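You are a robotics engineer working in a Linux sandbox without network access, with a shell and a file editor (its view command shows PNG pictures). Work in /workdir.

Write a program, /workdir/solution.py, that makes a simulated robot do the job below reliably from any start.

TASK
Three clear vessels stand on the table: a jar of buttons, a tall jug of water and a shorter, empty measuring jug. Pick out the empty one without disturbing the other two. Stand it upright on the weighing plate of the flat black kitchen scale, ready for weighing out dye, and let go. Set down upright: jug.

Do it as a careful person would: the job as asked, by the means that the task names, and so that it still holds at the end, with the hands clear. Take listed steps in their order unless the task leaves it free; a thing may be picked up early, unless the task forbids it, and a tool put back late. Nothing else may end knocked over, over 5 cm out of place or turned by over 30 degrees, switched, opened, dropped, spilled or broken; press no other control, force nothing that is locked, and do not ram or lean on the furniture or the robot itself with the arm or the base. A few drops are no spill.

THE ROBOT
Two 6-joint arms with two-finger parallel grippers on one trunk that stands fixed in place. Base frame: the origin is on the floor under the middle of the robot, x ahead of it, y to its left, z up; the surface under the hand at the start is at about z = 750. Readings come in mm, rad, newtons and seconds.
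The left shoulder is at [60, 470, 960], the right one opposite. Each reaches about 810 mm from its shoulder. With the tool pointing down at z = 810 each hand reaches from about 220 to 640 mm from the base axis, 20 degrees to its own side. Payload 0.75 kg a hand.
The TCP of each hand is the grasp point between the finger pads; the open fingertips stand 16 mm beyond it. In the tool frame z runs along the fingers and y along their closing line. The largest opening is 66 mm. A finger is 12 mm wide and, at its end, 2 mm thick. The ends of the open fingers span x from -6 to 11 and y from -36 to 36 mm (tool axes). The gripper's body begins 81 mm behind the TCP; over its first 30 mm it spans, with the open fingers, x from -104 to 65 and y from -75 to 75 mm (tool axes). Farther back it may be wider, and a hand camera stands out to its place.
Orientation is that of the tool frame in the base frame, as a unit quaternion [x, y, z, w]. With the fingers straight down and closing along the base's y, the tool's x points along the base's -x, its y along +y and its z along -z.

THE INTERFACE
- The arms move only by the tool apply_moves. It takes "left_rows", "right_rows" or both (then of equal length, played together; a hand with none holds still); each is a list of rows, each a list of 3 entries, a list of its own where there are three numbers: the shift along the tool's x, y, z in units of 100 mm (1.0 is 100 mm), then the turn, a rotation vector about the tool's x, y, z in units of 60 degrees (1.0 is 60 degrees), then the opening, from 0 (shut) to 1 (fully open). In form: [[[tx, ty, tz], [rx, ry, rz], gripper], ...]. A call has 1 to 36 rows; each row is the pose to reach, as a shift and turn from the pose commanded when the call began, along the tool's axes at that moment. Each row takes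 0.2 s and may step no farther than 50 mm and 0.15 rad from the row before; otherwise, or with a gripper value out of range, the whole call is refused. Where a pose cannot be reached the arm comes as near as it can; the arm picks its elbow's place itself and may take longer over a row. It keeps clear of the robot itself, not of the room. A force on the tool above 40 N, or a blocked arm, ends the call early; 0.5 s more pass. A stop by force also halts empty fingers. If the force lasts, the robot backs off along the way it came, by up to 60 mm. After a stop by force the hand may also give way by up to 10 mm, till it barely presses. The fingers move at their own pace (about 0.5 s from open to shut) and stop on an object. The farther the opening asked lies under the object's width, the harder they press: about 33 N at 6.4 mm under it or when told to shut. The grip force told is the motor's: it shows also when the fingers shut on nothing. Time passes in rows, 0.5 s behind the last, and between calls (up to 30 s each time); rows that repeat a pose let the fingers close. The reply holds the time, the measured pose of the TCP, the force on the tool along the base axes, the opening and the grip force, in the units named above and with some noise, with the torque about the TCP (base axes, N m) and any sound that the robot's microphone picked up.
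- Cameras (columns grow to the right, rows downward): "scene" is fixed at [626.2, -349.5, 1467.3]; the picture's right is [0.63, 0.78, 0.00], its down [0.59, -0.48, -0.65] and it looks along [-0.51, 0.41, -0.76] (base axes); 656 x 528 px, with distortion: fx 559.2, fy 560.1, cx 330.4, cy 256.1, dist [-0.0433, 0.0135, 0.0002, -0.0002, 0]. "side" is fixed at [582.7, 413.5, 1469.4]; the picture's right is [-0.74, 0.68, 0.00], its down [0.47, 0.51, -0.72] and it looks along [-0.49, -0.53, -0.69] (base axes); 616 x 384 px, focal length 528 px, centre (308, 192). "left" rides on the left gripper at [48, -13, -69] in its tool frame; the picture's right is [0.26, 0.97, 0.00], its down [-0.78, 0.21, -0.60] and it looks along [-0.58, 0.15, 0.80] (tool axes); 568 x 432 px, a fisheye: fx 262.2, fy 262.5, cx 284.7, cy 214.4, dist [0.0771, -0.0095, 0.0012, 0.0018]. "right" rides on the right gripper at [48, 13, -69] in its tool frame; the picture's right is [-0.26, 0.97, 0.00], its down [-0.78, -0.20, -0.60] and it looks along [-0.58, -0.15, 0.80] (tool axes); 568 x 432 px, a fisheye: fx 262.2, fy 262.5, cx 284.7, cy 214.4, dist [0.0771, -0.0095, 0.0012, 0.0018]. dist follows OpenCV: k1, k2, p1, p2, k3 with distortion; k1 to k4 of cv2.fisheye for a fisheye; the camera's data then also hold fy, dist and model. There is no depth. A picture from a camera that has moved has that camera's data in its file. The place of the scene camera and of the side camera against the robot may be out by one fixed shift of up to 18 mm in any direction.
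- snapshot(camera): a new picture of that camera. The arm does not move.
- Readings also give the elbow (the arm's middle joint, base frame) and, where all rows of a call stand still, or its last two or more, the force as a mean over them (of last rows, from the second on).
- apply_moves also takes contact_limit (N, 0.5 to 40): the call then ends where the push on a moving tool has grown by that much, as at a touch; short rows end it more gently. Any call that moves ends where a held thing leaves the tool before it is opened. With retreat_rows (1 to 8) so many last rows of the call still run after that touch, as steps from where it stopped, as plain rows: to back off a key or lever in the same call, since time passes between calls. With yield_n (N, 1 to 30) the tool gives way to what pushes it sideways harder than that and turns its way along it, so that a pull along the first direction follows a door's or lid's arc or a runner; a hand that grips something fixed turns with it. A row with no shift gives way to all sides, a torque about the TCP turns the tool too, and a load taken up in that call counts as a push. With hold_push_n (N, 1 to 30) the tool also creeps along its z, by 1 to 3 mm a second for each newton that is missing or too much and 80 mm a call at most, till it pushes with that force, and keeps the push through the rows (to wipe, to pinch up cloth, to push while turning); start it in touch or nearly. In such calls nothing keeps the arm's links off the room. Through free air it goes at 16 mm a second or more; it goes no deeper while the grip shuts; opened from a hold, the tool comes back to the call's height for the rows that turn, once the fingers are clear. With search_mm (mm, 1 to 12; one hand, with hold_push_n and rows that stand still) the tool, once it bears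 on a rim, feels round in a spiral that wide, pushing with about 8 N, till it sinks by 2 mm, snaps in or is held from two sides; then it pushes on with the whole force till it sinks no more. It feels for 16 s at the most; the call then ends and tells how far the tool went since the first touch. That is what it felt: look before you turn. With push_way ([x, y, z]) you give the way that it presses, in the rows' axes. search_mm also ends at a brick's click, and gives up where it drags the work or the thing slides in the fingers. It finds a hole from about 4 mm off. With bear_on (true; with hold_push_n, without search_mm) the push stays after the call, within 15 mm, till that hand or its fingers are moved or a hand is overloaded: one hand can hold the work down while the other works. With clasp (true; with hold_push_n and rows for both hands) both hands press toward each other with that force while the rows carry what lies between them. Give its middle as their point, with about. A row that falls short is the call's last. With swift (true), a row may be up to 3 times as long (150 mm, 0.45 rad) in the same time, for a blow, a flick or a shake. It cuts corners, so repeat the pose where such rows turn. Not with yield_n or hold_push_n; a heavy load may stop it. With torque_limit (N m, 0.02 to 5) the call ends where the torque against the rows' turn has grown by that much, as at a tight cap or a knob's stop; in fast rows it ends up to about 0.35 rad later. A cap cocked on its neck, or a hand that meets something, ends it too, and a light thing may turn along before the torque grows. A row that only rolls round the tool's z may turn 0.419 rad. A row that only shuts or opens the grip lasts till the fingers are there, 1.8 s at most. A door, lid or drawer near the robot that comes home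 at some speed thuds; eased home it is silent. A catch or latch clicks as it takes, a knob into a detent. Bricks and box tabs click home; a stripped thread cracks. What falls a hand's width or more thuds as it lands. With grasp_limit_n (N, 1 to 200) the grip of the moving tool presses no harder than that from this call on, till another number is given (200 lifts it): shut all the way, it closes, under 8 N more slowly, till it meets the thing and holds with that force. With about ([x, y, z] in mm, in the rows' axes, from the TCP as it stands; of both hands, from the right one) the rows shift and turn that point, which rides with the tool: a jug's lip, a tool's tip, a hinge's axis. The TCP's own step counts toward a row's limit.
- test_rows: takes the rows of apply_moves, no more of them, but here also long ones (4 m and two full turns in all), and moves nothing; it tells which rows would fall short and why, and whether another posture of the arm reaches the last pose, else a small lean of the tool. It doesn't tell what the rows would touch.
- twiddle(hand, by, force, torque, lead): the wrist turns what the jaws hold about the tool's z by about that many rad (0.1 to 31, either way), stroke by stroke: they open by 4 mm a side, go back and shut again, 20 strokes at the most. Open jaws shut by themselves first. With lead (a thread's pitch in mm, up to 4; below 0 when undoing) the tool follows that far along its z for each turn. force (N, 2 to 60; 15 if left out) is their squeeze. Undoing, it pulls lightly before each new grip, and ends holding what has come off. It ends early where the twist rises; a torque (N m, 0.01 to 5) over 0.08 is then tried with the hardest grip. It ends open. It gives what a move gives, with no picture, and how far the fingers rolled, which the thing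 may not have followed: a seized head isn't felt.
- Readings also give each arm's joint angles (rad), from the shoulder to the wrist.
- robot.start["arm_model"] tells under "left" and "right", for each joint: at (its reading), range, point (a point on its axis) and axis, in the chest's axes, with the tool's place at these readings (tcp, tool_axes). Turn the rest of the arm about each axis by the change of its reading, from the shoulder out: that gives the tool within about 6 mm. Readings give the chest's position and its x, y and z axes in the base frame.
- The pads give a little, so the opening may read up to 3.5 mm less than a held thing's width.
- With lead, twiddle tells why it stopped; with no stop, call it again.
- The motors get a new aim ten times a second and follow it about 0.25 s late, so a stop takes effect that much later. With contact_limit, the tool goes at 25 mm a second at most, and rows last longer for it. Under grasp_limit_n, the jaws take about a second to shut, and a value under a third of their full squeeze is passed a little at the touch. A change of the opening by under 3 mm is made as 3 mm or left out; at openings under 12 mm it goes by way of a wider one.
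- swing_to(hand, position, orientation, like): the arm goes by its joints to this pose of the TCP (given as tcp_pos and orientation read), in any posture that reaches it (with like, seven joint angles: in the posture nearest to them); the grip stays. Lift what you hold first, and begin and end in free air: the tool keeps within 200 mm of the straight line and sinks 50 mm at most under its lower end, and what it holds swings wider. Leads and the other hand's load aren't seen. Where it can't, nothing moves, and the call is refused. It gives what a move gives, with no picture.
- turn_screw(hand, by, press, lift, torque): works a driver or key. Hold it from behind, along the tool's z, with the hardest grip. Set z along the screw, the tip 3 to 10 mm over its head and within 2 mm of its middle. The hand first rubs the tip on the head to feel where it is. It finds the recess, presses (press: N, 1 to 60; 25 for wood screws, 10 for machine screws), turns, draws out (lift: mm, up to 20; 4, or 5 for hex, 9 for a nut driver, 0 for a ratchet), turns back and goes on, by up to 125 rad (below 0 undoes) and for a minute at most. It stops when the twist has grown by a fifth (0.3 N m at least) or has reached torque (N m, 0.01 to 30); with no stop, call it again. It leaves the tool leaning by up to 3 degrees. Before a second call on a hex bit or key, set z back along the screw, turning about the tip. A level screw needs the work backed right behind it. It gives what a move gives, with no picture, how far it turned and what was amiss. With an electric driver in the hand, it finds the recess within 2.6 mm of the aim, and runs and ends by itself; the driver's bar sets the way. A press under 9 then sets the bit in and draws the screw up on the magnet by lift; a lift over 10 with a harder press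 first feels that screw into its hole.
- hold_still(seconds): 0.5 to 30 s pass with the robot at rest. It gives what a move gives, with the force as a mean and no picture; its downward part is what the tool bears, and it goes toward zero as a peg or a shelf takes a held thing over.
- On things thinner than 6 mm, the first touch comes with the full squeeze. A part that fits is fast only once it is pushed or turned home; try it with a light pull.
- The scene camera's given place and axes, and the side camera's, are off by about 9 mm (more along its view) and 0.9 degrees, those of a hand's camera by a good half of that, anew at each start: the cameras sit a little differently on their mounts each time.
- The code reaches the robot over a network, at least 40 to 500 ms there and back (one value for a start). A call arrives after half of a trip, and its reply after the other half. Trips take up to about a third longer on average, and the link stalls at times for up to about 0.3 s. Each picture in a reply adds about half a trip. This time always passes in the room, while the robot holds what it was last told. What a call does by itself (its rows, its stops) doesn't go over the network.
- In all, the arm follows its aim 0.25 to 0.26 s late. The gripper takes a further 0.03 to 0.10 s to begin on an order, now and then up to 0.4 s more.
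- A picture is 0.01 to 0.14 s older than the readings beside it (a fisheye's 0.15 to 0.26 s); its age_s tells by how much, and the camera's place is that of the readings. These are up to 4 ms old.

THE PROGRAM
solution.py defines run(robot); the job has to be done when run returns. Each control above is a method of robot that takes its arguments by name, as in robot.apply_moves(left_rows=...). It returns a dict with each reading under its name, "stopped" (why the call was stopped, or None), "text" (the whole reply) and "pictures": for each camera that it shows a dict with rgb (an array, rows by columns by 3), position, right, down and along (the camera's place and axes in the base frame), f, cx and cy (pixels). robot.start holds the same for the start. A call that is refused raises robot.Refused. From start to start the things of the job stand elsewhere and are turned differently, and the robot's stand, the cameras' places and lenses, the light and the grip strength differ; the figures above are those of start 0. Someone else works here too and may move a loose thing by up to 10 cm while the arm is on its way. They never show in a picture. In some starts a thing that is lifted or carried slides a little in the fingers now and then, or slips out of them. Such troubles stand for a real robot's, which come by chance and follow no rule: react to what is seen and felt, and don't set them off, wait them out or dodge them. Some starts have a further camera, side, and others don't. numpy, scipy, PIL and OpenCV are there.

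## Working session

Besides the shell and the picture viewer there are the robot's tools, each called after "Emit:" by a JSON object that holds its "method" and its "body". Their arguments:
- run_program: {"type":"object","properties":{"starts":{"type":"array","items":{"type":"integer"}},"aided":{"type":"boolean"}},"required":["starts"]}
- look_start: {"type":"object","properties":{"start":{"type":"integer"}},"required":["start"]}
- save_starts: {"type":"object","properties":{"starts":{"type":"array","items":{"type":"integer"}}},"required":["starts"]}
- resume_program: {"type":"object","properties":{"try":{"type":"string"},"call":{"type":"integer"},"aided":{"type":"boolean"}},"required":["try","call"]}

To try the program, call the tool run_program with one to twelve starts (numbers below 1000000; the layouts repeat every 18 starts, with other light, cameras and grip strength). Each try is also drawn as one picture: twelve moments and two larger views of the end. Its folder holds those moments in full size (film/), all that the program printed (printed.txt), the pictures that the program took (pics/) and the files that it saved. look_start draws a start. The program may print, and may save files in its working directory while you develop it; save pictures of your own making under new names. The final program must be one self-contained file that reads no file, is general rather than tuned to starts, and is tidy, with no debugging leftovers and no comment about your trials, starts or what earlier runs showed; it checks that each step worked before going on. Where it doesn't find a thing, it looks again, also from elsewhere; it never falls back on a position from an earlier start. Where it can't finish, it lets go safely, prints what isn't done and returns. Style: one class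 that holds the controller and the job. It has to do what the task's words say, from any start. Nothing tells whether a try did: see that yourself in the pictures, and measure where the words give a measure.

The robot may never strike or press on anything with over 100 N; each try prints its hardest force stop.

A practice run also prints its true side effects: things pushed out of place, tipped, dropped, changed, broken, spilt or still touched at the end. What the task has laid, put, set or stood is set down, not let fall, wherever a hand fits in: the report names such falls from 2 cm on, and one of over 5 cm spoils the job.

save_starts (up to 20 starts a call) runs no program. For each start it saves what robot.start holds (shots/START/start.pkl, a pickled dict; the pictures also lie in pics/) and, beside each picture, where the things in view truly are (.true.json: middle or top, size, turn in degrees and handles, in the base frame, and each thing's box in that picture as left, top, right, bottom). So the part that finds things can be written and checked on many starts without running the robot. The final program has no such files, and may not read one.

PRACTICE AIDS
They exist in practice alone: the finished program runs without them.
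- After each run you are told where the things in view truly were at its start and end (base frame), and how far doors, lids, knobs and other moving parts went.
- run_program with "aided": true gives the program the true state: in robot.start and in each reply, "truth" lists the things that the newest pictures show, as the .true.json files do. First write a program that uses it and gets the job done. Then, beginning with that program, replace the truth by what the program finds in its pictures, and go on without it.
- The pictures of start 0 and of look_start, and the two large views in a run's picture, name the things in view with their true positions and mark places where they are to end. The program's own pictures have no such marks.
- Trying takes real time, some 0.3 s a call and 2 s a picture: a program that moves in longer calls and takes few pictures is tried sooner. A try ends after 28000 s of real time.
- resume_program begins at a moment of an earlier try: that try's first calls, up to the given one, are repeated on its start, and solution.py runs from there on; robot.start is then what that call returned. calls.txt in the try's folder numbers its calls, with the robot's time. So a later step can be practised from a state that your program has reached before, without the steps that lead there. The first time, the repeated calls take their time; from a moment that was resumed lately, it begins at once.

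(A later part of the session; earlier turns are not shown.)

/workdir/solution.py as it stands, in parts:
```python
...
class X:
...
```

View /workdir/v/a.png

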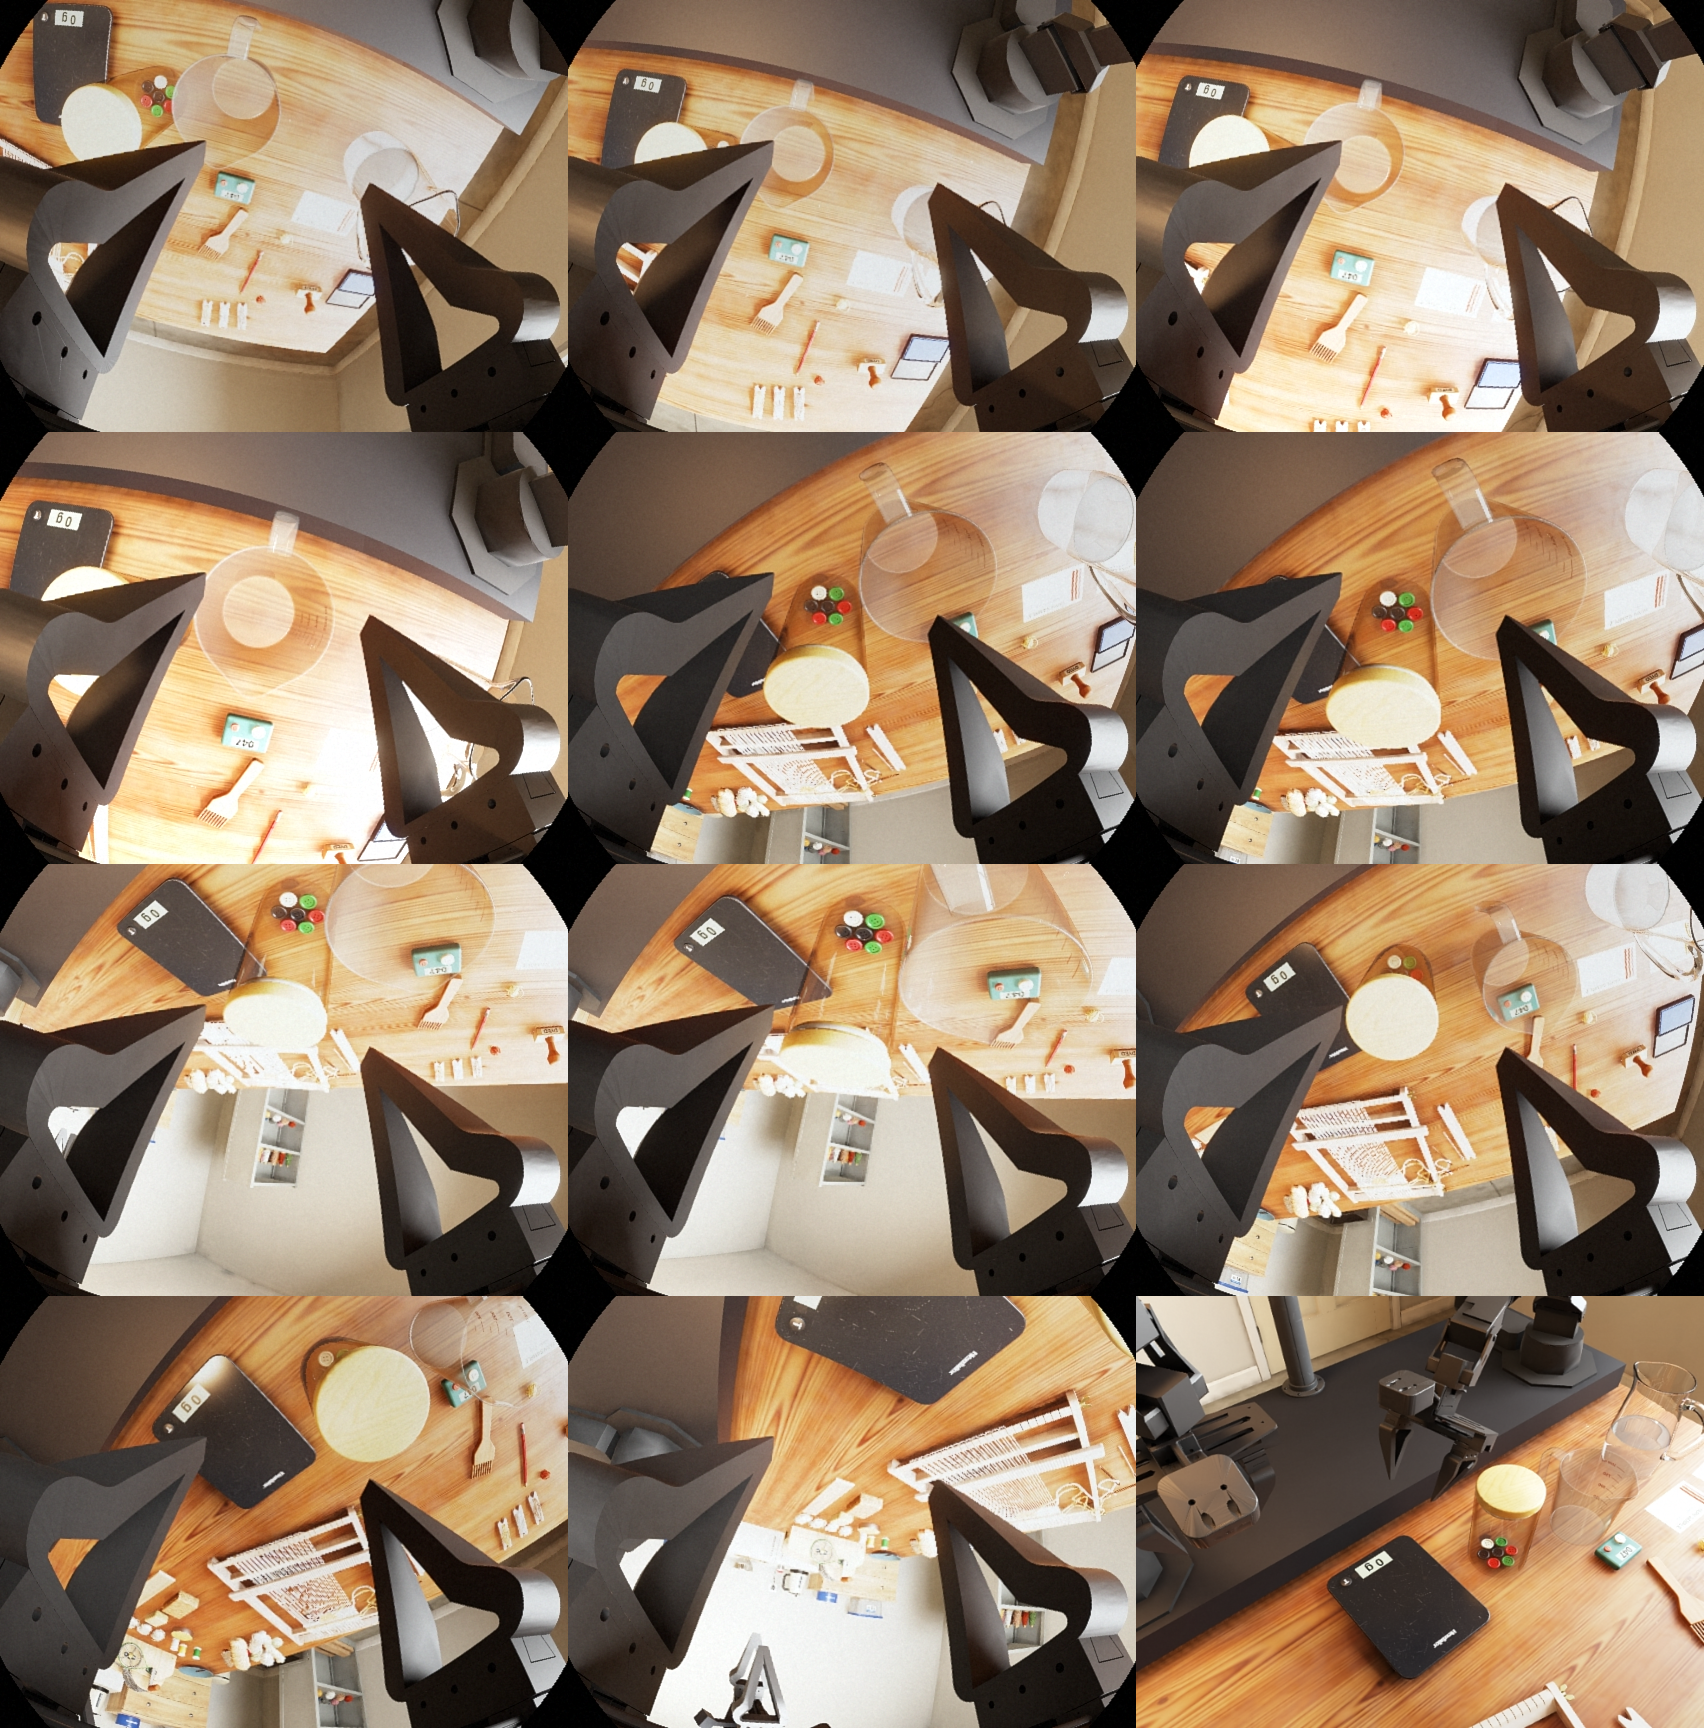

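```bash
cd /workdir; cat > dev.py <<'E'
import pickle,json,glob,cv2,numpy as np
from scipy.spatial.transform import Rotation as Rot
from scipy.optimize import least_squares
def Rm(p):
    M=np.array([p['right'],p['down'],p['along']],float).T
    u,_,v=np.linalg.svd(M); return u@v
def proj(p,X,R=None,C=None):
    R=Rm(p) if R is None else R; C=np.array(p['position']) if C is None else C
    q=(np.asarray(X,float)-C)@R
    if p.get('model')=='fisheye':
        r=np.hypot(q[...,0],q[...,1])+1e-9; th=np.arctan2(r,q[...,2]); k=p['dist']; t2=th*th
        d=th*(1+t2*(k[0]+t2*(k[1]+t2*(k[2]+t2*k[3]))))/r; x=q[...,0]*d; y=q[...,1]*d
    else:
        x=q[...,0]/q[...,2]; y=q[...,1]/q[...,2]
        if 'dist' in p:
            k1,k2,p1,p2,k3=p['dist']; r2=x*x+y*y; g=1+r2*(k1+r2*(k2+r2*k3))
            x,y=x*g+2*p1*x*y+p2*(r2+2*x*x), y*g+p1*(r2+2*y*y)+2*p2*x*y
    return np.stack([p['f']*x+p['cx'],p.get('fy',p['f'])*y+p['cy']],-1)
def corners(t):
    s=np.array(t['size'])/2
    c=np.array([[a,b,d] for a in(-1,1) for b in(-1,1) for d in(-1,1)])*s
    return Rot.from_euler('z',t['yaw'],degrees=True).apply(c)+t['centre']
def truecam(p,things,verbose=False):
    H,W=p['rgb'].shape[:2]; X=[];U=[];B=[]
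    for t in things:
        if 'box' not in t: continue
        b=t['box']
        if b[0]<=0 or b[1]<=0 or b[2]>=W-1 or b[3]>=H-1: continue
        if t['name']=='button' or 'key' in t['name'] or 'tare' in t['name']:
            X.append(t['centre']);U.append([(b[0]+b[2])/2,(b[1]+b[3])/2])
        elif t['name'] in('kitchen scale','row counter','lid','button jar','red yarn sample card') : B.append((corners(t),b,t['name']))
    R0=Rm(p);C0=np.array(p['position'])
    def f(v):
        R=Rot.from_rotvec(v[:3],degrees=True).as_matrix()@R0;C=C0+v[3:]
        r=[v[:3]/8,v[3:]/20]
        if X: r.append((proj(p,X,R,C)-U).ravel())
        for c,b,n in B:
            u=proj(p,c,R,C); r.append(np.r_[u.min(0),u.max(0)]-b)
        return np.concatenate(r)
    s=least_squares(f,np.zeros(6),loss='soft_l1')
    if verbose: print(np.round(s.fun[6:],1),[b[2] for b in B])
    v=s.x
    return Rot.from_rotvec(v[:3],degrees=True).as_matrix()@R0,C0+v[3:],v,np.sqrt(np.mean(s.fun[6:]**2)) if len(s.fun)>6 else 99,len(s.fun)-6
def start(s):
    d=pickle.load(open(f'/workdir/shots/{s}/start.pkl','rb'))
    T={c:json.load(open(f'/workdir/shots/{s}/pics/000_{c}.true.json'))['things'] for c in d['pictures']}
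    return d,T
E
python3 - <<'E'
from dev import *
np.set_printoptions(suppress=True,linewidth=200)
L=pickle.load(open('runs/002_start0/log.pkl','rb'))
for c,o,last in L:
    p=o['pictures'][c]
    R,C,v,rms,n=truecam(p,o['truth'],c=='scene')
    Rt=Rot.from_quat(last['left_orientation']); off=np.array(last['left_tcp_pos'])-p['position']
    print(c,v.round(1),round(rms,2),n,'tool',Rt.inv().apply(v[:3]).round(1),'tcp err',(C+Rot.from_rotvec(v[:3],degrees=True).apply(off)-last['left_tcp_pos']).round(1))
for s in range(18):
    d,T=start(s)
    print(s,end=' ')
    for c in('scene','left','right'):
        R,C,v,rms,n=truecam(d['pictures'][c],T[c]); print(c[0],v[:3].round(1),v[3:].round(0),round(rms,1),n,end=' | ')
    print()
E
```

```text
[] []
scene [0. 0. 0. 0. 0. 0.] 99 0 tool [0. 0. 0.] tcp err [ 0. -0.  0.]
left [0. 0. 0. 0. 0. 0.] 99 0 tool [0. 0. 0.] tcp err [0. 0. 0.]
left [0. 0. 0. 0. 0. 0.] 99 0 tool [0. 0. 0.] tcp err [0. 0. 0.]
left [0. 0. 0. 0. 0. 0.] 99 0 tool [0. 0. 0.] tcp err [0. 0. 0.]
left [0. 0. 0. 0. 0. 0.] 99 0 tool [0. 0. 0.] tcp err [0. 0. 0.]
left [0. 0. 0. 0. 0. 0.] 99 0 tool [0. 0. 0.] tcp err [0. 0. 0.]
left [0. 0. 0. 0. 0. 0.] 99 0 tool [0. 0. 0.] tcp err [0. 0. 0.]
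left [0. 0. 0. 0. 0. 0.] 99 0 tool [0. 0. 0.] tcp err [0. 0. 0.]
left [0. 0. 0. 0. 0. 0.] 99 0 tool [0. 0. 0.] tcp err [0. 0. 0.]
left [0. 0. 0. 0. 0. 0.] 99 0 tool [0. 0. 0.] tcp err [0. 0. 0.]
left [0. 0. 0. 0. 0. 0.] 99 0 tool [0. 0. 0.] tcp err [0. 0. 0.]
left [0. 0. 0. 0. 0. 0.] 99 0 tool [0. 0. 0.] tcp err [0. 0. 0.]
[] []
scene [0. 0. 0. 0. 0. 0.] 99 0 tool [0. 0. 0.] tcp err [0. 0. 0.]
0 s [-0.3  6.1  1.9] [ 92.  -2. -49.] 8.3 36 | l [-3.3  1.2  1.2] [ 5. 26. 23.] 6.8 26 | r [ 1.4  1.6 -0.7] [ 16. -17. -11.] 9.8 28 | 
1 s [-1.4  0.6 -1.4] [ -4.  29. -22.] 11.2 34 | l [0.4 7.2 4.4] [29.  2.  9.] 5.5 28 | r [ 4.2 -1.6 -0.8] [-10.  -5.   6.] 7.7 32 | 
2 s [-1.3 -1.  -1.1] [-18.  37. -11.] 9.9 34 | l [ 3.  -1.7 -6.2] [-11.  -6.   8.] 0.4 20 | r [-0.8  2.4  3.6] [ 10. -10.  -4.] 6.1 18 | 
3 s [-0.  -0.4  0.3] [-32.  12.  11.] 14.6 34 | l [-0.6 -1.5  0.5] [-4.  1.  4.] 2.0 20 | r [-0.7 -3.3 -1. ] [-19.   0. -14.] 3.0 18 | 
4 s [0.2 5.  1.6] [ 70.  -6. -51.] 9.4 32 | l [ 0.7 -0.8  1. ] [-2.  3. -2.] 0.2 18 | r [3.6 5.5 1.5] [ 19. -17.   0.] 11.3 22 | 
5 s [-0.9  1.7 -0.1] [ 7. 20. 11.] 15.9 22 | l [-1.1 -0.4  1.4] [ 0. -9. -5.] 0.6 20 | r [-0.   0.7 -2.3] [4. 3. 2.] 0.3 16 | 
6 s [1.5 4.2 1. ] [ 28.  -5. -73.] 8.6 32 | l [ 2.1 -1.  -2.8] [-1. -1.  2.] 0.3 18 | r [ 1.5 -2.8 -4.5] [  4.   9. -12.] 0.1 10 | 
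7 s [-1.7 -1.4 -1.5] [-15.  50. -22.] 8.8 34 | l [-0.3 -0.6  6.5] [-13. -20.  15.] 0.7 12 | r [-2.9  8.4  5.9] [28. 36. 23.] 3.6 18 | 
8 s [-1.1  0.9 -0.5] [18. -3. 18.] 14.9 24 | l [-4.2  8.5 -2.7] [50. 32. 27.] 7.3 26 | r [-3.5  9.6  1.7] [64. 17. 17.] 9.8 24 | 
9 s [-0.1  4.9  1.2] [ 97.  -2. -13.] 9.9 32 | l [ 2.9 -1.1  2.1] [-1. -2. -2.] 0.3 18 | r [-1.3  1.1 -2.2] [ 1.  5. -2.] 1.5 16 | 
10 s [-2.1 -0.7 -1.4] [-23.  31.  -6.] 7.5 32 | l [ 1.2 -1.2  0.7] [-1. -5.  2.] 0.2 18 | r [-0.3 -0.3  1.9] [ 1.  9. -5.] 0.2 16 | 
11 s [-0.1  2.2  0.4] [91. -5. 10.] 8.8 28 | l [0. 0. 0.] [0. 0. 0.] 99 0 | r [ 0.8  1.7 -2. ] [ 2. -9.  8.] 0.5 14 | 
12 s [-0.2  3.4  1.2] [73.  1. -7.] 9.2 30 | l [0.3 0.7 3.4] [ 2. -4. -2.] 0.2 14 | r [1.4 1.6 2.6] [-9. -4.  8.] 0.3 14 | 
13 s [0.8 5.  2.7] [ 87.   2. -51.] 8.1 34 | l [ 0.9 -0.8  2.4] [ -5. -14.   4.] 0.7 20 | r [ 5.7  4.6 -0.4] [  6. -26.  16.] 8.9 30 | 
14 s [0.3 0.3 0.3] [ 7. -1.  2.] 7.4 32 | l [ 1.5 12.2 -1.8] [84. -4. 21.] 2.9 22 | r [-2.6 -0.8  0.9] [8. 1. 3.] 0.2 16 | 
15 s [1.  2.  1.4] [ 45.  14. -66.] 5.0 36 | l [ 4.3 -3.2 -1.2] [ -6. -17.   4.] 0.7 22 | r [ 0.7  5.2 -2.6] [ 27. -12.   9.] 12.2 28 | 
16 s [-0.6  5.9  2.2] [100.  -0. -23.] 9.4 30 | l [2.4 4.5 0.1] [  8. -20.  14.] 5.8 26 | r [ 4.3  0.9 -5. ] [ -5. -16.  17.] 7.7 28 | 
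17 s [ 0.2 -3.5  1.1] [-81.  19. -11.] 14.6 34 | l [ 3.  -2.3  0. ] [-8. -6.  7.] 1.0 14 | r [ 1.5 -2.9  2.2] [ -4.   7. -15.] 1.5 14 | 
```

```bash
cd /workdir; python3 - <<'E'
import re
s=open('dev.py').read()
s=s.replace('''def corners(t):
    s=np.array(t['size'])/2
''','''def corners(t):
    s=np.array(t['size'])/2
    a=np.linspace(0,2*np.pi,72,endpoint=False)
    if t['name'] in('lid','button jar'):
        return np.array([[50*np.cos(x)+t['centre'][0],50*np.sin(x)+t['centre'][1],z] for x in a for z in t['foot_top_z']])
    if t['name']=='kitchen scale':
        r=15
        c=np.array([[np.sign(np.cos(x+.01))*(s[0]-r)+r*np.cos(x),np.sign(np.sin(x+.01))*(s[1]-r)+r*np.sin(x),z] for x in a for z in(-6,9)])
        return Rot.from_euler('z',t['yaw'],degrees=True).apply(c)+t['centre']
''').replace("('kitchen scale','row counter','lid','button jar','red yarn sample card')","('kitchen scale','lid')")
open('dev.py','w').write(s)
E
python3 - <<'E'
from dev import *
np.set_printoptions(suppress=True,linewidth=200)
for s in range(18):
    d,T=start(s)
    print(s,end=' ')
    for c in('scene','left','right'):
        R,C,v,rms,n=truecam(d['pictures'][c],T[c],s==14 and c=='scene'); print(c[0],v[:3].round(1),v[3:].round(0),round(rms,1),n,end=' | ')
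    print()
E
```

```text
0 s [ 0.3  0.9 -0. ] [ 11. -13. -36.] 0.8 28 | l [-0.7  0.4  2.9] [ 3. -0.  6.] 0.3 18 | r [ 0.1  2.6 -1.2] [ 23.  -4. -18.] 7.3 24 | 
1 s [-0.7 -0.  -0.6] [-12.   8. -32.] 4.6 26 | l [4.2 5.7 7.2] [ 17. -34.  -9.] 3.3 20 | r [ 3.2 -1.8 -1.2] [-8.  5. -2.] 1.1 24 | 
2 s [-0.3 -0.8 -0.5] [-10.  12. -15.] 2.8 26 | l [ 2.1 -1.  -6.4] [-5. -0.  7.] 0.2 16 | r [-1.8  1.   3.5] [ 2. -4. -3.] 0.3 14 | 
3 s [-0.2  0.1 -0.3] [ -6.  10. -10.] 3.7 22 | l [-0.1 -0.4  0.7] [ 1. -2.  7.] 0.2 12 | r [-0.7 -0.6 -0.4] [-1. -6. -2.] 0.2 14 | 
4 s [-0.3  1.8  0.5] [ 28.  -9. -22.] 0.7 28 | l [ 0.7 -0.8  1. ] [-2.  3. -2.] 0.2 18 | r [1.4 3.8 1.2] [10. -0. -5.] 3.3 18 | 
5 s [0.2 0.2 0. ] [-11.  11. -14.] 13.1 14 | l [-1.7 -0.   1.2] [ 3. -5. -5.] 0.2 16 | r [-0.   0.7 -2.3] [4. 3. 2.] 0.3 16 | 
6 s [0.6 1.7 0.3] [  2.  -4. -47.] 0.7 28 | l [ 2.1 -1.  -2.8] [-1. -1.  2.] 0.3 18 | r [ 1.5 -2.8 -4.5] [  4.   9. -12.] 0.1 10 | 
7 s [-0.3 -1.3 -0.4] [-13.  17. -22.] 1.4 26 | l [-3.2  0.8  5.7] [-4. -2. 11.] 0.3 8 | r [2.8 2.7 5.7] [-5. -4. 16.] 0.3 14 | 
8 s [-0.3 -0.6 -0.6] [-2. -9. -0.] 11.5 20 | l [-1.8  2.  -0.2] [4. 4. 4.] 5.8 22 | r [-0.3 -1.4  1.6] [ 3. -2. -9.] 1.8 20 | 
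9 s [ 0.   0.8 -0.3] [30. -8.  1.] 1.2 28 | l [ 2.9 -1.1  2.1] [-1. -2. -2.] 0.3 18 | r [-1.3  1.1 -2.2] [ 1.  5. -2.] 1.5 16 | 
10 s [-1.4 -0.8 -0.8] [-13.   8. -20.] 1.3 28 | l [ 1.2 -1.2  0.7] [-1. -5.  2.] 0.2 18 | r [-0.3 -0.3  1.9] [ 1.  9. -5.] 0.2 16 | 
11 s [ 0.2  0.2 -0.2] [30. -5. -9.] 0.8 24 | l [0. 0. 0.] [0. 0. 0.] 99 0 | r [ 0.8  1.7 -2. ] [ 2. -9.  8.] 0.5 14 | 
12 s [0.4 1.  0. ] [  8. -12. -13.] 0.9 26 | l [0.3 0.7 3.4] [ 2. -4. -2.] 0.2 14 | r [1.4 1.6 2.6] [-9. -4.  8.] 0.3 14 | 
13 s [1.  0.4 0.6] [ 20. -12. -28.] 0.8 26 | l [-0.2 -0.3  1.9] [-0. -6.  3.] 0.3 16 | r [ 3.4  4.2 -0.9] [ 5. -7.  8.] 1.3 22 | 
14 [ 0.8 -0.6  0.   0.4  0.1 -0.2 -0.   0.1 -0.6 -0.3 -0.7 -0.6 -0.2  0.7  0.1 -0.4 -0.5 -0.1  0.3 -0.3  0.4 -1.9  0.1  2.1 -0.6  0.4  1.4  1.5] ['lid', 'kitchen scale']
s [-0.1  0.7  0.4] [ 8.  5. -7.] 0.8 28 | l [-0.2 -0.4  0.2] [ 1.  1. -7.] 0.2 18 | r [-2.6 -0.8  0.9] [8. 1. 3.] 0.2 16 | 
15 s [-0.  -0.   0.6] [ 16.  15. -34.] 0.7 28 | l [ 3.  -3.1 -1.7] [-5. -9.  4.] 0.3 18 | r [-1.5  5.9 -3.5] [31.  7.  2.] 7.0 24 | 
16 s [0.1 1.3 0.6] [ 26. -12. -11.] 0.7 26 | l [ 1.2  8.3 -2.1] [ 44. -11.   7.] 4.9 22 | r [ 1.4  2.7 -5.7] [10.  5.  2.] 2.9 24 | 
17 s [ 0.1 -0.7 -0.6] [-12.  22. -12.] 2.4 22 | l [ 1.9 -1.7 -0.6] [-2. -2.  1.] 0.4 6 | r [ 0.9 -1.4  2.4] [ 3.  9. -5.] 0.4 10 | 
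```

```bash
cd /workdir; cat >> dev.py <<'E'
def ortho(p,z,c,half,res=1.0,R=None,C=None,yaw=0):
    g=np.arange(-half,half+1e-6,res); a,b=np.meshgrid(g,g)
    co,si=np.cos(np.radians(yaw)),np.sin(np.radians(yaw))
    X=np.stack([c[0]+a*co+b*si,c[1]+a*si-b*co,np.full_like(a,z)],-1)
    u=proj(p,X,R,C).astype(np.float32)
    return cv2.remap(p['rgb'][:,:,::-1].copy(),u[...,0],u[...,1],cv2.INTER_CUBIC)
E
python3 - <<'E'
from dev import *
rows=[]
for z in(895,752):
  ims=[]
  for s,cam in[(4,'left'),(0,'left'),(14,'scene'),(4,'scene')]:
    d,T=start(s); p=d['pictures'][cam]; R,C,*_=truecam(p,T[cam])
    j=[t for t in T[cam] if t['name']=='dye jug'][0]
    im=ortho(p,z,j['centre'],110,0.5,R,C,j['yaw'])
    for k in range(0,441,20):
        cv2.line(im,(k,216),(k,224 if k!=220 else 240),(255,0,0),1); cv2.line(im,(216,k),(224,k),(255,0,0),1)
    ims.append(im)
  rows.append(np.hstack(ims))
cv2.imwrite('v/a.png',np.vstack(rows))
E
```

```text
(no output)
```

View /workdir/v/a.png

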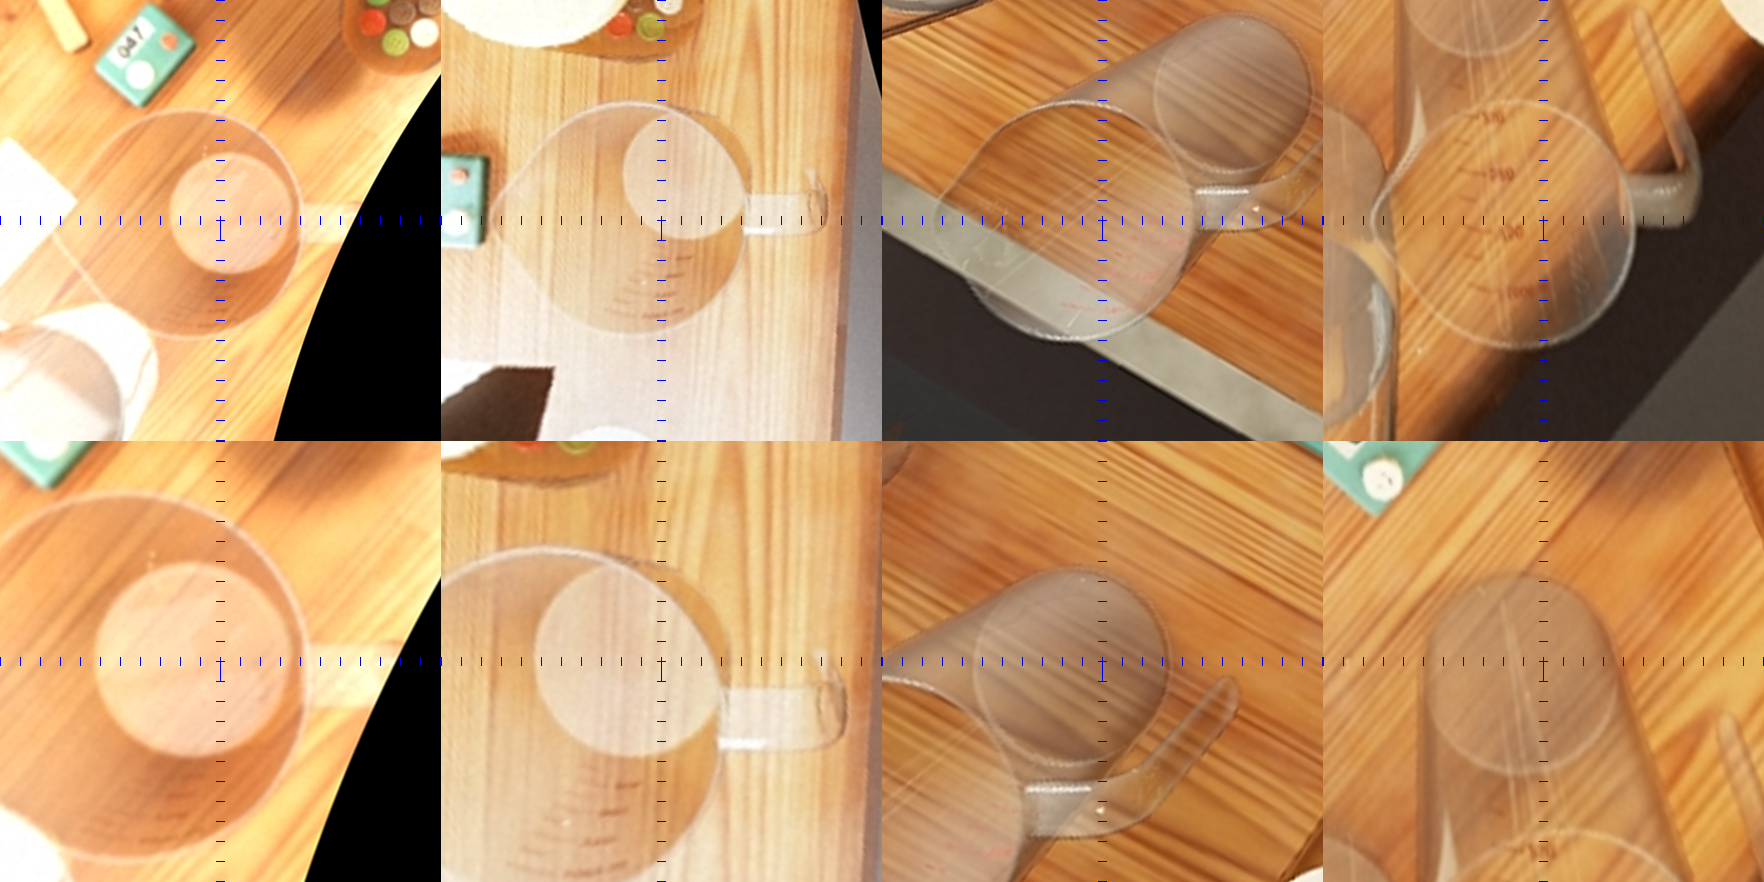

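```bash
cd /workdir; cat > solution.py <<'E'
import pickle, time
import numpy as np
from scipy.spatial.transform import Rotation as Rot, Slerp
np.set_printoptions(suppress=True,linewidth=200)
def frame(heading, tilt, lean=0.0):
    base = Rot.from_quat([0,1,0,0])
    return Rot.from_euler('z',heading,degrees=True)*Rot.from_euler('x',lean,degrees=True)*Rot.from_euler('y',-tilt,degrees=True)*base
def u(a): return np.array([np.cos(np.radians(a)),np.sin(np.radians(a)),0])
def wrap(a): return (a+180)%360-180
SH=np.array([60,470,960.])
def hold(axis,h,tilt,depth=20):
    R=frame(h,tilt,4.0)
    return np.array([axis[0],axis[1],axis[2]+145-depth])+57.5*u(h-90)+u(h)*depth*0.2*np.tan(np.radians(tilt)),R
class X:
    def __init__(s,robot):
        s.r=robot; s.last=robot.start; s.log=[]; s.T={}
        s.cmd={h:s.pose(h) for h in('left','right')}
        s.grip={'left':1.0,'right':1.0}; s.upd(robot.start)
    def pose(s,h): return np.array(s.last[h+'_tcp_pos']),Rot.from_quat(s.last[h+'_orientation'])
    def upd(s,o):
        for t in o['truth']: s.T[t['name']]=t
    def jug(s):
        t=s.T['dye jug']; return np.array(t['centre'])-14.5*u(t['yaw'])-[0,0,72],t['yaw']
    def go(s,h,p,R,g=None,step=25,tag='',**k):
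        p0,R0=s.cmd[h]; g=s.grip[h] if g is None else g
        d=R0.inv().apply(np.array(p)-p0); w=(R0.inv()*R).as_rotvec()
        n=int(max(1,np.ceil(np.linalg.norm(d)/step),np.ceil(np.linalg.norm(w)/0.1)))
        rows=[[list(d*i/n/100),list(w*i/n/(np.pi/3)),g] for i in range(1,n+1)]
        rows+= [rows[-1]]
        o=s.r.apply_moves(**{h+'_rows':rows},**k)
        s.cmd[h]=(np.array(p,float),R); s.grip[h]=g; s.last=o; s.upd(o)
        e=np.array(o[h+'_tcp_pos'])-p; er=(Rot.from_quat(o[h+'_orientation'])*R.inv()).as_rotvec(degrees=True)
        t=s.T['dye jug']
        extra=[l for l in o['text'].split('\n') if not l.startswith(('left_','right_','time','chest','left joints','right joints'))]
        print(o['time'],tag,np.round(p),'err',e.round(1),er.round(1),'F',o[h+'_wrist_force'],'w',o[h+'_width'],o[h+'_grasp_force'],'q',np.round(o[h+'_joint angles'],2)[[0,1,3,4,5,6]],'JUG',s.jug()[0].round(),t['yaw'],t['tilt'],o['stopped'] or '',extra or '')
        if o['stopped']: s.cmd[h]=s.pose(h)
        return o
    def snap(s,c,tag=''):
        o=s.r.snapshot(camera=c); s.upd(o); s.log.append((c,o,s.last,tag)); return o

def run(robot):
    x=X(robot)
    p,R=x.cmd['left']; x.go('left',[p[0],p[1],1100],R)
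    p,R=x.cmd['right']; x.go('right',[p[0],p[1],1080],R)
    x.go('right',[300,-370,1080],frame(45,0))
    x.snap('scene','survey'); x.snap('right','survey')
    jar=np.array(x.T['button jar']['centre']); jar[2]=750
    pan=np.array(x.T['kitchen scale pan']['top'])
    x.go('left',[jar[0]-30,jar[1]+190,1110],frame(0,-15)); x.snap('left','survey')
    x.go('left',[jar[0]-90,jar[1]+190,1100],frame(-40,0)); x.snap('left','survey')
    for tilt in range(15,46,5):
        ok=[]
        for hp in range(-120,-60,5):
            p,R=hold(pan+[0,0,35],hp,tilt); ok.append((np.linalg.norm(p-R.apply([0,0,200])-SH),hp))
        d,hp=min(ok)
        if d<590: break
    print('tilt',tilt,hp,d)
    for attempt in range(4):
        j,yaw=x.jug()
        cand=[h for h in range(-110,20,5) if 60<=abs(wrap(h-90-yaw))<=120]
        h=min(cand,key=lambda h:abs(h+50)+0.7*abs(abs(wrap(h-90-yaw))-90))
        p,R=hold(j,h,tilt); z=R.apply([0,0,1])
        x.go('left',p+[0,0,130]-z*20,R,1.0,tag='high'); x.snap('left','high')
        x.go('left',p+[0,0,50]-z*20,R,1.0,tag='pre'); x.snap('left','pre')
        x.go('left',p+[0,0,35]-z*10,R,1.0,tag='pre2'); x.snap('left','pre2')
        if np.linalg.norm(x.jug()[0]-j)>5: continue
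        x.go('left',p,R,0.7,step=12,tag='down'); x.snap('left','down')
        e=p-x.pose('left')[0]; x.go('left',p+e,R,tag='fix')
        x.go('left',p+e,R,0.0,tag='shut'); x.snap('left','shut')
        o=x.go('left',p+[0,0,55],R,step=10,tag='lift'); x.snap('left','lift'); x.snap('scene','lift')
        if o['stopped'] or x.jug()[0][2]<770:
            p1,R1=x.pose('left'); x.go('left',p1,R1,1.0); x.go('left',p1+[0,0,80],R1); x.snap('left','lost'); continue
        a0=np.degrees(np.arctan2(*(j-jar)[1::-1])); r0=np.linalg.norm((j-jar)[:2]); lost=False
        for a in np.linspace(a0,-90,9)[1:]:
            f=(a0-a)/(a0+90)
            r=np.interp(a,[-90,-35,35,max(a0,36)],[180,145,145,r0])
            p,R=hold(jar+r*u(a)+[0,0,55],np.interp(f,[0,0.45,1],[h,-75,hp]),tilt)
            o=x.go('left',p,R,step=20,tag='carry')
            if o['stopped'] or x.jug()[0][2]<765: lost=True; break
        x.snap('left','over'); x.snap('scene','over'); x.snap('right','over')
        if lost:
            p1,R1=x.pose('left'); x.go('left',p1,R1,1.0); x.go('left',p1+[0,0,80],R1); x.snap('left','lost'); continue
        p,R=hold(pan,hp,tilt)
        x.go('left',p+[0,0,20],R,step=8,tag='low')
        x.go('left',p+[0,0,-15],R,step=4,tag='touch',contact_limit=6)
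        x.snap('right','touch')
        p,R=x.cmd['left']
        x.go('left',p,R,0.7,tag='open'); x.go('left',p-R.apply([0,0,50])+[0,0,25],R,tag='back')
        x.go('left',p-R.apply([0,0,80])+[0,0,110],R,tag='away')
        x.snap('left','end'); x.snap('scene','end'); x.snap('right','end')
        print('END offset',(x.jug()[0]-pan).round(1))
        break
    pickle.dump(x.log,open('log.pkl','wb'))
E
```

```text
(no output)
```

Emit:
{"method": "run_program", "body": {"starts": [1,7], "aided": true}}

```text
start 1: the program ran to its end; ended at 42 s after 43 calls; force stops 0; side effects: none; picture: runs/003_start1/film.png
truly, at the start (base frame, mm): dye jug middle [288.0, 178.0, 822.0], turned -83.0 degrees; kitchen scale pan top [338.0, -190.0, 768.0], turned -90.0 degrees; lid middle [340.0, -10.0, 917.0], turned -90.0 degrees; button jar middle [340.0, -10.0, 832.0], turned -90.0 degrees; water jug middle [364.0, 370.0, 855.0], turned 0.0 degrees; row counter count key middle [459.0, 164.0, 771.0], slid to -0.0 (shut 0.0, open 2.0); row counter reset key middle [459.0, 130.0, 771.0], slid to -0.0 (shut 0.0, open 2.0); button middle [328.0, -31.0, 757.0], turned -160.0 degrees; kitchen scale middle [320.0, -190.0, 759.0], turned -90.0 degrees; button middle [315.0, -10.0, 757.0], turned 150.0 degrees; button middle [352.0, -31.0, 757.0], turned -110.0 degrees; button middle [340.0, -10.0, 757.0], turned 0.0 degrees; row counter middle [470.0, 150.0, 759.0], turned -90.0 degrees; kitchen scale tare button middle [234.0, -245.0, 769.0], slid to -0.0 (shut 0.0, open 2.0); button middle [328.0, 11.0, 757.0], turned 100.0 degrees; button middle [352.0, 11.0, 757.0], turned 50.0 degrees
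truly, at the end (base frame, mm): dye jug middle [336.0, -183.0, 840.0], turned -111.0 degrees; kitchen scale pan top [338.0, -190.0, 768.0], turned -90.0 degrees; lid middle [340.0, -10.0, 917.0], turned -90.0 degrees; button jar middle [340.0, -10.0, 832.0], turned -90.0 degrees; kitchen scale middle [320.0, -190.0, 759.0], turned -90.0 degrees; kitchen scale tare button middle [234.0, -245.0, 769.0], slid to -0.0 (shut 0.0, open 2.0); button middle [328.0, -31.0, 757.0], turned -160.0 degrees; button middle [352.0, -31.0, 757.0], turned -110.0 degrees; button middle [315.0, -10.0, 757.0], turned 150.0 degrees; button middle [340.0, -10.0, 757.0], turned 0.0 degrees; button middle [364.0, -10.0, 757.0], turned -60.0 degrees; button middle [328.0, 11.0, 757.0], turned 100.0 degrees; button middle [352.0, 11.0, 757.0], turned 50.0 degrees; warp beam middle [533.0, -288.0, 764.0], turned to -0.0 degrees (shut 0.0, open -14.0); warp beam wing nut middle [576.0, -119.0, 764.0], turned to 0.0 degrees (shut 0.0, open 180.0); row counter count key middle [459.0, 164.0, 771.0], slid to -0.0 (shut 0.0, open 2.0)
truly, parts that move: row counter count key slides from 0 (shut) to 2 (open) mm: -0 at the start, -0 to -0 on the way, -0 at the end; row counter reset key slides from 0 (shut) to 2 (open) mm: -0 at the start, -0 to -0 on the way, -0 at the end; kitchen scale tare button slides from 0 (shut) to 2 (open) mm: -0 at the start, -0 to -0 on the way, -0 at the end; warp beam turns from 0 (shut) to -14 (open) degrees: -0 at the start, -0 to -0 on the way, -0 at the end; warp beam wing nut turns from 0 (shut) to 180 (open) degrees: 0 at the start, 0 to 0 on the way, 0 at the end
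 w 7.0 32.8 q [ 0.86 -0.04  2.25  0.29  0.25 -0.47] JUG [360. 191. 803.] -75.0 2  
25.1 carry [380. 100. 930.] err [-3.7  1.6  0.5] [0.2 0.2 0.2] F [-11.8, 9.4, -1.3] w 7.0 32.8 q [ 0.79  0.17  1.97  0.52  0.37 -0.82] JUG [421. 142. 803.] -81.0 2  
26.8 carry [410.  45. 930.] err [-0.8  3.8 -0.6] [ 0.  -0.1  0.4] F [-11.7, 11.6, -2.3] w 7.0 33.5 q [ 0.79  0.35  1.7   0.52  0.48 -0.87] JUG [456.  84. 802.] -87.0 3  
28.1 carry [429.  -8. 930.] err [-0.9  3.2 -1.4] [0.2 0.4 0.2] F [-12.3, 14.4, -3.3] w 7.0 33.5 q [ 0.82  0.52  1.41  0.49  0.62 -0.86] JUG [478.  27. 801.] -92.0 3  
29.6 carry [422. -64. 930.] err [-0.5  3.1 -2.1] [0.4 0.2 0.3] F [-15.8, 17.6, -3.0] w 7.0 32.9 q [ 0.89  0.68  1.15  0.43  0.72 -0.79] JUG [475. -32. 801.] -97.0 3  
30.9 carry [ 395. -116.  930.] err [ 0.3  2.1 -2.3] [0.3 0.3 0.5] F [-16.7, 24.1, -4.1] w 7.0 32.8 q [ 0.97  0.81  0.9   0.39  0.83 -0.73] JUG [450. -88. 800.] -102.0 3  
32.6 carry [ 350. -163.  930.] err [ 0.7  2.4 -2.5] [0.5 0.1 0.2] F [-16.3, 30.6, -4.7] w 7.0 33.0 q [ 1.06  0.93  0.67  0.34  0.92 -0.66] JUG [ 408. -138.  799.] -107.0 2  
34.2 carry [ 282. -188.  930.] err [  0.9   0.7 -12.9] [1.3 0.3 0.2] F [6.0, -14.3, 2.2] w 7.0 33.0 q [ 1.17  0.94  0.68  0.32  0.91 -0.62] JUG [ 341. -168.  788.] -111.0 2  
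36.1 low [ 280. -188.  913.] err [  2.3   1.7 -14.2] [1.2 0.2 0.2] F [9.7, -21.0, 1.9] w 7.0 33.3 q [ 1.17  0.94  0.74  0.33  0.85 -0.65] JUG [ 341. -167.  770.] -111.0 2  
37.1 touch [ 280. -188.  878.] err [ 2.   1.2 19.6] [ 1.  -0.   0.1] F [-3.1, 7.8, -2.0] w 6.8 33.2 q [ 1.17  0.94  0.74  0.34  0.84 -0.65] JUG [ 342. -169.  770.] -112.0 1 stopped in row 2 (left hand): the force on the tool changed by as much as was asked; the commanded pose now lies on the row's line, as far along as the tool got ["stopped in row 2 (left hand): the force on the tool changed by as much as was asked; the commanded pose now lies on the row's line, as far along as the tool got"]
38.5 open [ 282. -187.  898.] err [-0.1 -0.1  0. ] [ 0.1  0.1 -0. ] F [3.6, -7.1, 2.2] w 45.9 0.0 q [ 1.17  0.94  0.74  0.34  0.84 -0.65] JUG [ 341. -169.  768.] -111.0 0  
39.9 back [ 282. -156.  961.] err [ -2.3  -1.1 -12.9] [0.7 0.1 0. ] F [10.8, -25.7, -0.4] w 45.9 0.0 q [ 1.16  0.76  0.91  0.34  0.87 -0.66] JUG [ 341. -169.  768.] -111.0 0  
41.7 away [ 283. -137. 1070.] err [ -2.7  -1.4 -15.1] [ 1.1  0.5 -0.3] F [-2.8, 4.0, -10.3] w 45.9 0.1 q [ 1.14  0.7   0.66  0.29  1.18 -0.57] JUG [ 341. -169.  768.] -111.0 0  
END offset [ 3.2 20.5  0. ]

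start 7: the program ran to its end; ended at 49 s after 43 calls; force stops 0; side effects: none; picture: runs/003_start7/film.png
truly, at the start (base frame, mm): dye jug middle [275.0, 234.0, 822.0], turned -2.0 degrees; kitchen scale pan top [338.0, -90.0, 768.0], turned -90.0 degrees; lid middle [340.0, 90.0, 917.0], turned -90.0 degrees; row counter count key middle [459.0, 264.0, 771.0], slid to -0.0 (shut 0.0, open 2.0); row counter reset key middle [459.0, 230.0, 771.0], slid to -0.0 (shut 0.0, open 2.0); kitchen scale middle [320.0, -90.0, 759.0], turned -90.0 degrees; row counter middle [470.0, 250.0, 759.0], turned -90.0 degrees; button jar middle [340.0, 90.0, 832.0], turned -90.0 degrees; kitchen scale tare button middle [234.0, -145.0, 769.0], slid to -0.0 (shut 0.0, open 2.0); water jug middle [364.0, 470.0, 855.0], turned 0.0 degrees; button middle [352.0, 111.0, 757.0], turned 50.0 degrees; button middle [352.0, 69.0, 757.0], turned -110.0 degrees; button middle [328.0, 69.0, 757.0], turned -160.0 degrees; button middle [328.0, 111.0, 757.0], turned 100.0 degrees; button middle [364.0, 90.0, 757.0], turned -60.0 degrees; button middle [340.0, 90.0, 757.0], turned 0.0 degrees
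truly, at the end (base frame, mm): dye jug middle [343.0, -97.0, 840.0], turned -80.0 degrees; kitchen scale pan top [338.0, -90.0, 768.0], turned -90.0 degrees; lid middle [340.0, 90.0, 917.0], turned -90.0 degrees; button jar middle [340.0, 90.0, 832.0], turned -90.0 degrees; kitchen scale middle [320.0, -90.0, 759.0], turned -90.0 degrees; kitchen scale tare button middle [234.0, -145.0, 769.0], slid to -0.0 (shut 0.0, open 2.0); button middle [328.0, 69.0, 757.0], turned -160.0 degrees; button middle [352.0, 69.0, 757.0], turned -110.0 degrees; button middle [316.0, 90.0, 757.0], turned 150.0 degrees; button middle [340.0, 90.0, 757.0], turned 0.0 degrees; button middle [364.0, 90.0, 757.0], turned -60.0 degrees; button middle [328.0, 111.0, 757.0], turned 100.0 degrees; button middle [352.0, 111.0, 757.0], turned 50.0 degrees; warp beam middle [533.0, -188.0, 764.0], turned to -0.0 degrees (shut 0.0, open -14.0); warp beam wing nut middle [576.0, -19.0, 764.0], turned to 0.0 degrees (shut 0.0, open 180.0); sanding block middle [540.0, -570.0, 765.0], turned -86.0 degrees
truly, parts that move: row counter count key slides from 0 (shut) to 2 (open) mm: -0 at the start, -0 to -0 on the way, -0 at the end; row counter reset key slides from 0 (shut) to 2 (open) mm: -0 at the start, -0 to -0 on the way, -0 at the end; kitchen scale tare button slides from 0 (shut) to 2 (open) mm: -0 at the start, -0 to -0 on the way, -0 at the end; warp beam turns from 0 (shut) to -14 (open) degrees: -0 at the start, -0 to -0 on the way, -0 at the end; warp beam wing nut turns from 0 (shut) to 180 (open) degrees: 0 at the start, 0 to 0 on the way, 0 at the end
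 
29.4 carry [354. 196. 930.] err [-2.3  1.9  1. ] [ 0.1 -0.2  0.1] F [-10.3, 7.7, -4.5] w 2.3 32.7 q [ 0.76  0.06  1.97 -0.03  0.84 -0.19] JUG [389. 235. 806.] -15.0 4  
30.9 carry [399. 162. 930.] err [-2.1  1.3  1. ] [ 0.  -0.   0.3] F [-11.2, 10.1, -3.7] w 2.3 32.4 q [ 0.72  0.23  1.74  0.07  0.91 -0.5 ] JUG [442. 191. 807.] -28.0 4  
32.4 carry [424. 114. 930.] err [0.5 3.  0.5] [ 0.5 -0.1  0.6] F [-12.9, 11.8, -4.6] w 2.3 32.8 q [ 0.73  0.4   1.47  0.11  1.02 -0.69] JUG [475. 134. 807.] -39.0 4  
33.9 carry [425.  59. 930.] err [ 0.3  3.9 -0.2] [0.3 0.1 0.3] F [-14.4, 14.9, -4.3] w 2.3 33.6 q [ 0.79  0.55  1.23  0.14  1.13 -0.81] JUG [478.  70. 807.] -50.0 4  
35.4 carry [399.   9. 930.] err [ 1.3  2.1 -0.9] [ 0.5 -0.   0.3] F [-15.1, 18.2, -4.0] w 2.3 32.7 q [ 0.88  0.66  1.04  0.15  1.23 -0.89] JUG [453.   9. 806.] -60.0 4  
37.2 carry [357. -38. 930.] err [ 2.6  2.5 -1. ] [ 0.4 -0.2  0.8] F [-14.2, 22.6, -5.5] w 2.3 33.1 q [ 0.98  0.74  0.89  0.16  1.3  -0.96] JUG [411. -48. 806.] -70.0 4  
38.9 carry [290. -62. 930.] err [  2.6   1.2 -15.8] [1.9 0.3 0.5] F [10.3, -19.3, 0.3] w 2.3 32.1 q [ 1.1   0.74  0.94  0.17  1.3  -1.02] JUG [340. -81. 790.] -81.0 4  
41.4 low [288. -62. 913.] err [  3.1   2.4 -13.7] [1.7 0.2 0.6] F [9.8, -17.3, 0.1] w 2.3 32.5 q [ 1.1   0.74  0.99  0.18  1.24 -1.03] JUG [339. -80. 775.] -81.0 4  
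43.3 touch [288. -62. 878.] err [ 3.3  0.3 13. ] [ 0.8 -0.3  0.3] F [3.8, -6.9, 1.2] w 2.3 32.9 q [ 1.1   0.74  1.02  0.18  1.19 -1.05] JUG [341. -83. 770.] -80.0 2 stopped in row 6 (left hand): the force on the tool changed by as much as was asked; the commanded pose now lies on the row's line, as far along as the tool got ["stopped in row 6 (left hand): the force on the tool changed by as much as was asked; the commanded pose now lies on the row's line, as far along as the tool got"]
45.1 open [291. -62. 891.] err [-0.1  0.9 -1.1] [ 0.2 -0.   0. ] F [6.5, -12.3, 1.4] w 46.0 0.1 q [ 1.1   0.74  1.03  0.18  1.19 -1.05] JUG [340. -83. 768.] -80.0 0  
46.6 back [294. -50. 964.] err [ -3.4   2.5 -17.6] [ 1.5  0.8 -0.5] F [0.5, -1.1, -8.8] w 46.0 0.0 q [ 1.09  0.68  0.95  0.18  1.36 -1.04] JUG [340. -83. 768.] -80.0 0  
48.2 away [ 296.  -42. 1078.] err [-3.8  1.9  1.3] [-1.2 -0.6 -0.3] F [-8.1, 11.8, -4.5] w 46.0 0.0 q [ 1.08  0.79  0.29  0.18  1.85 -0.96] JUG [340. -83. 768.] -80.0 0  ['left hand out of reach, approached as far as the arm can: row 5 (row 5: the arm is stretched; short by 8.0 mm and 0.0 rad)']
END offset [2.5 7.3 0. ]
```

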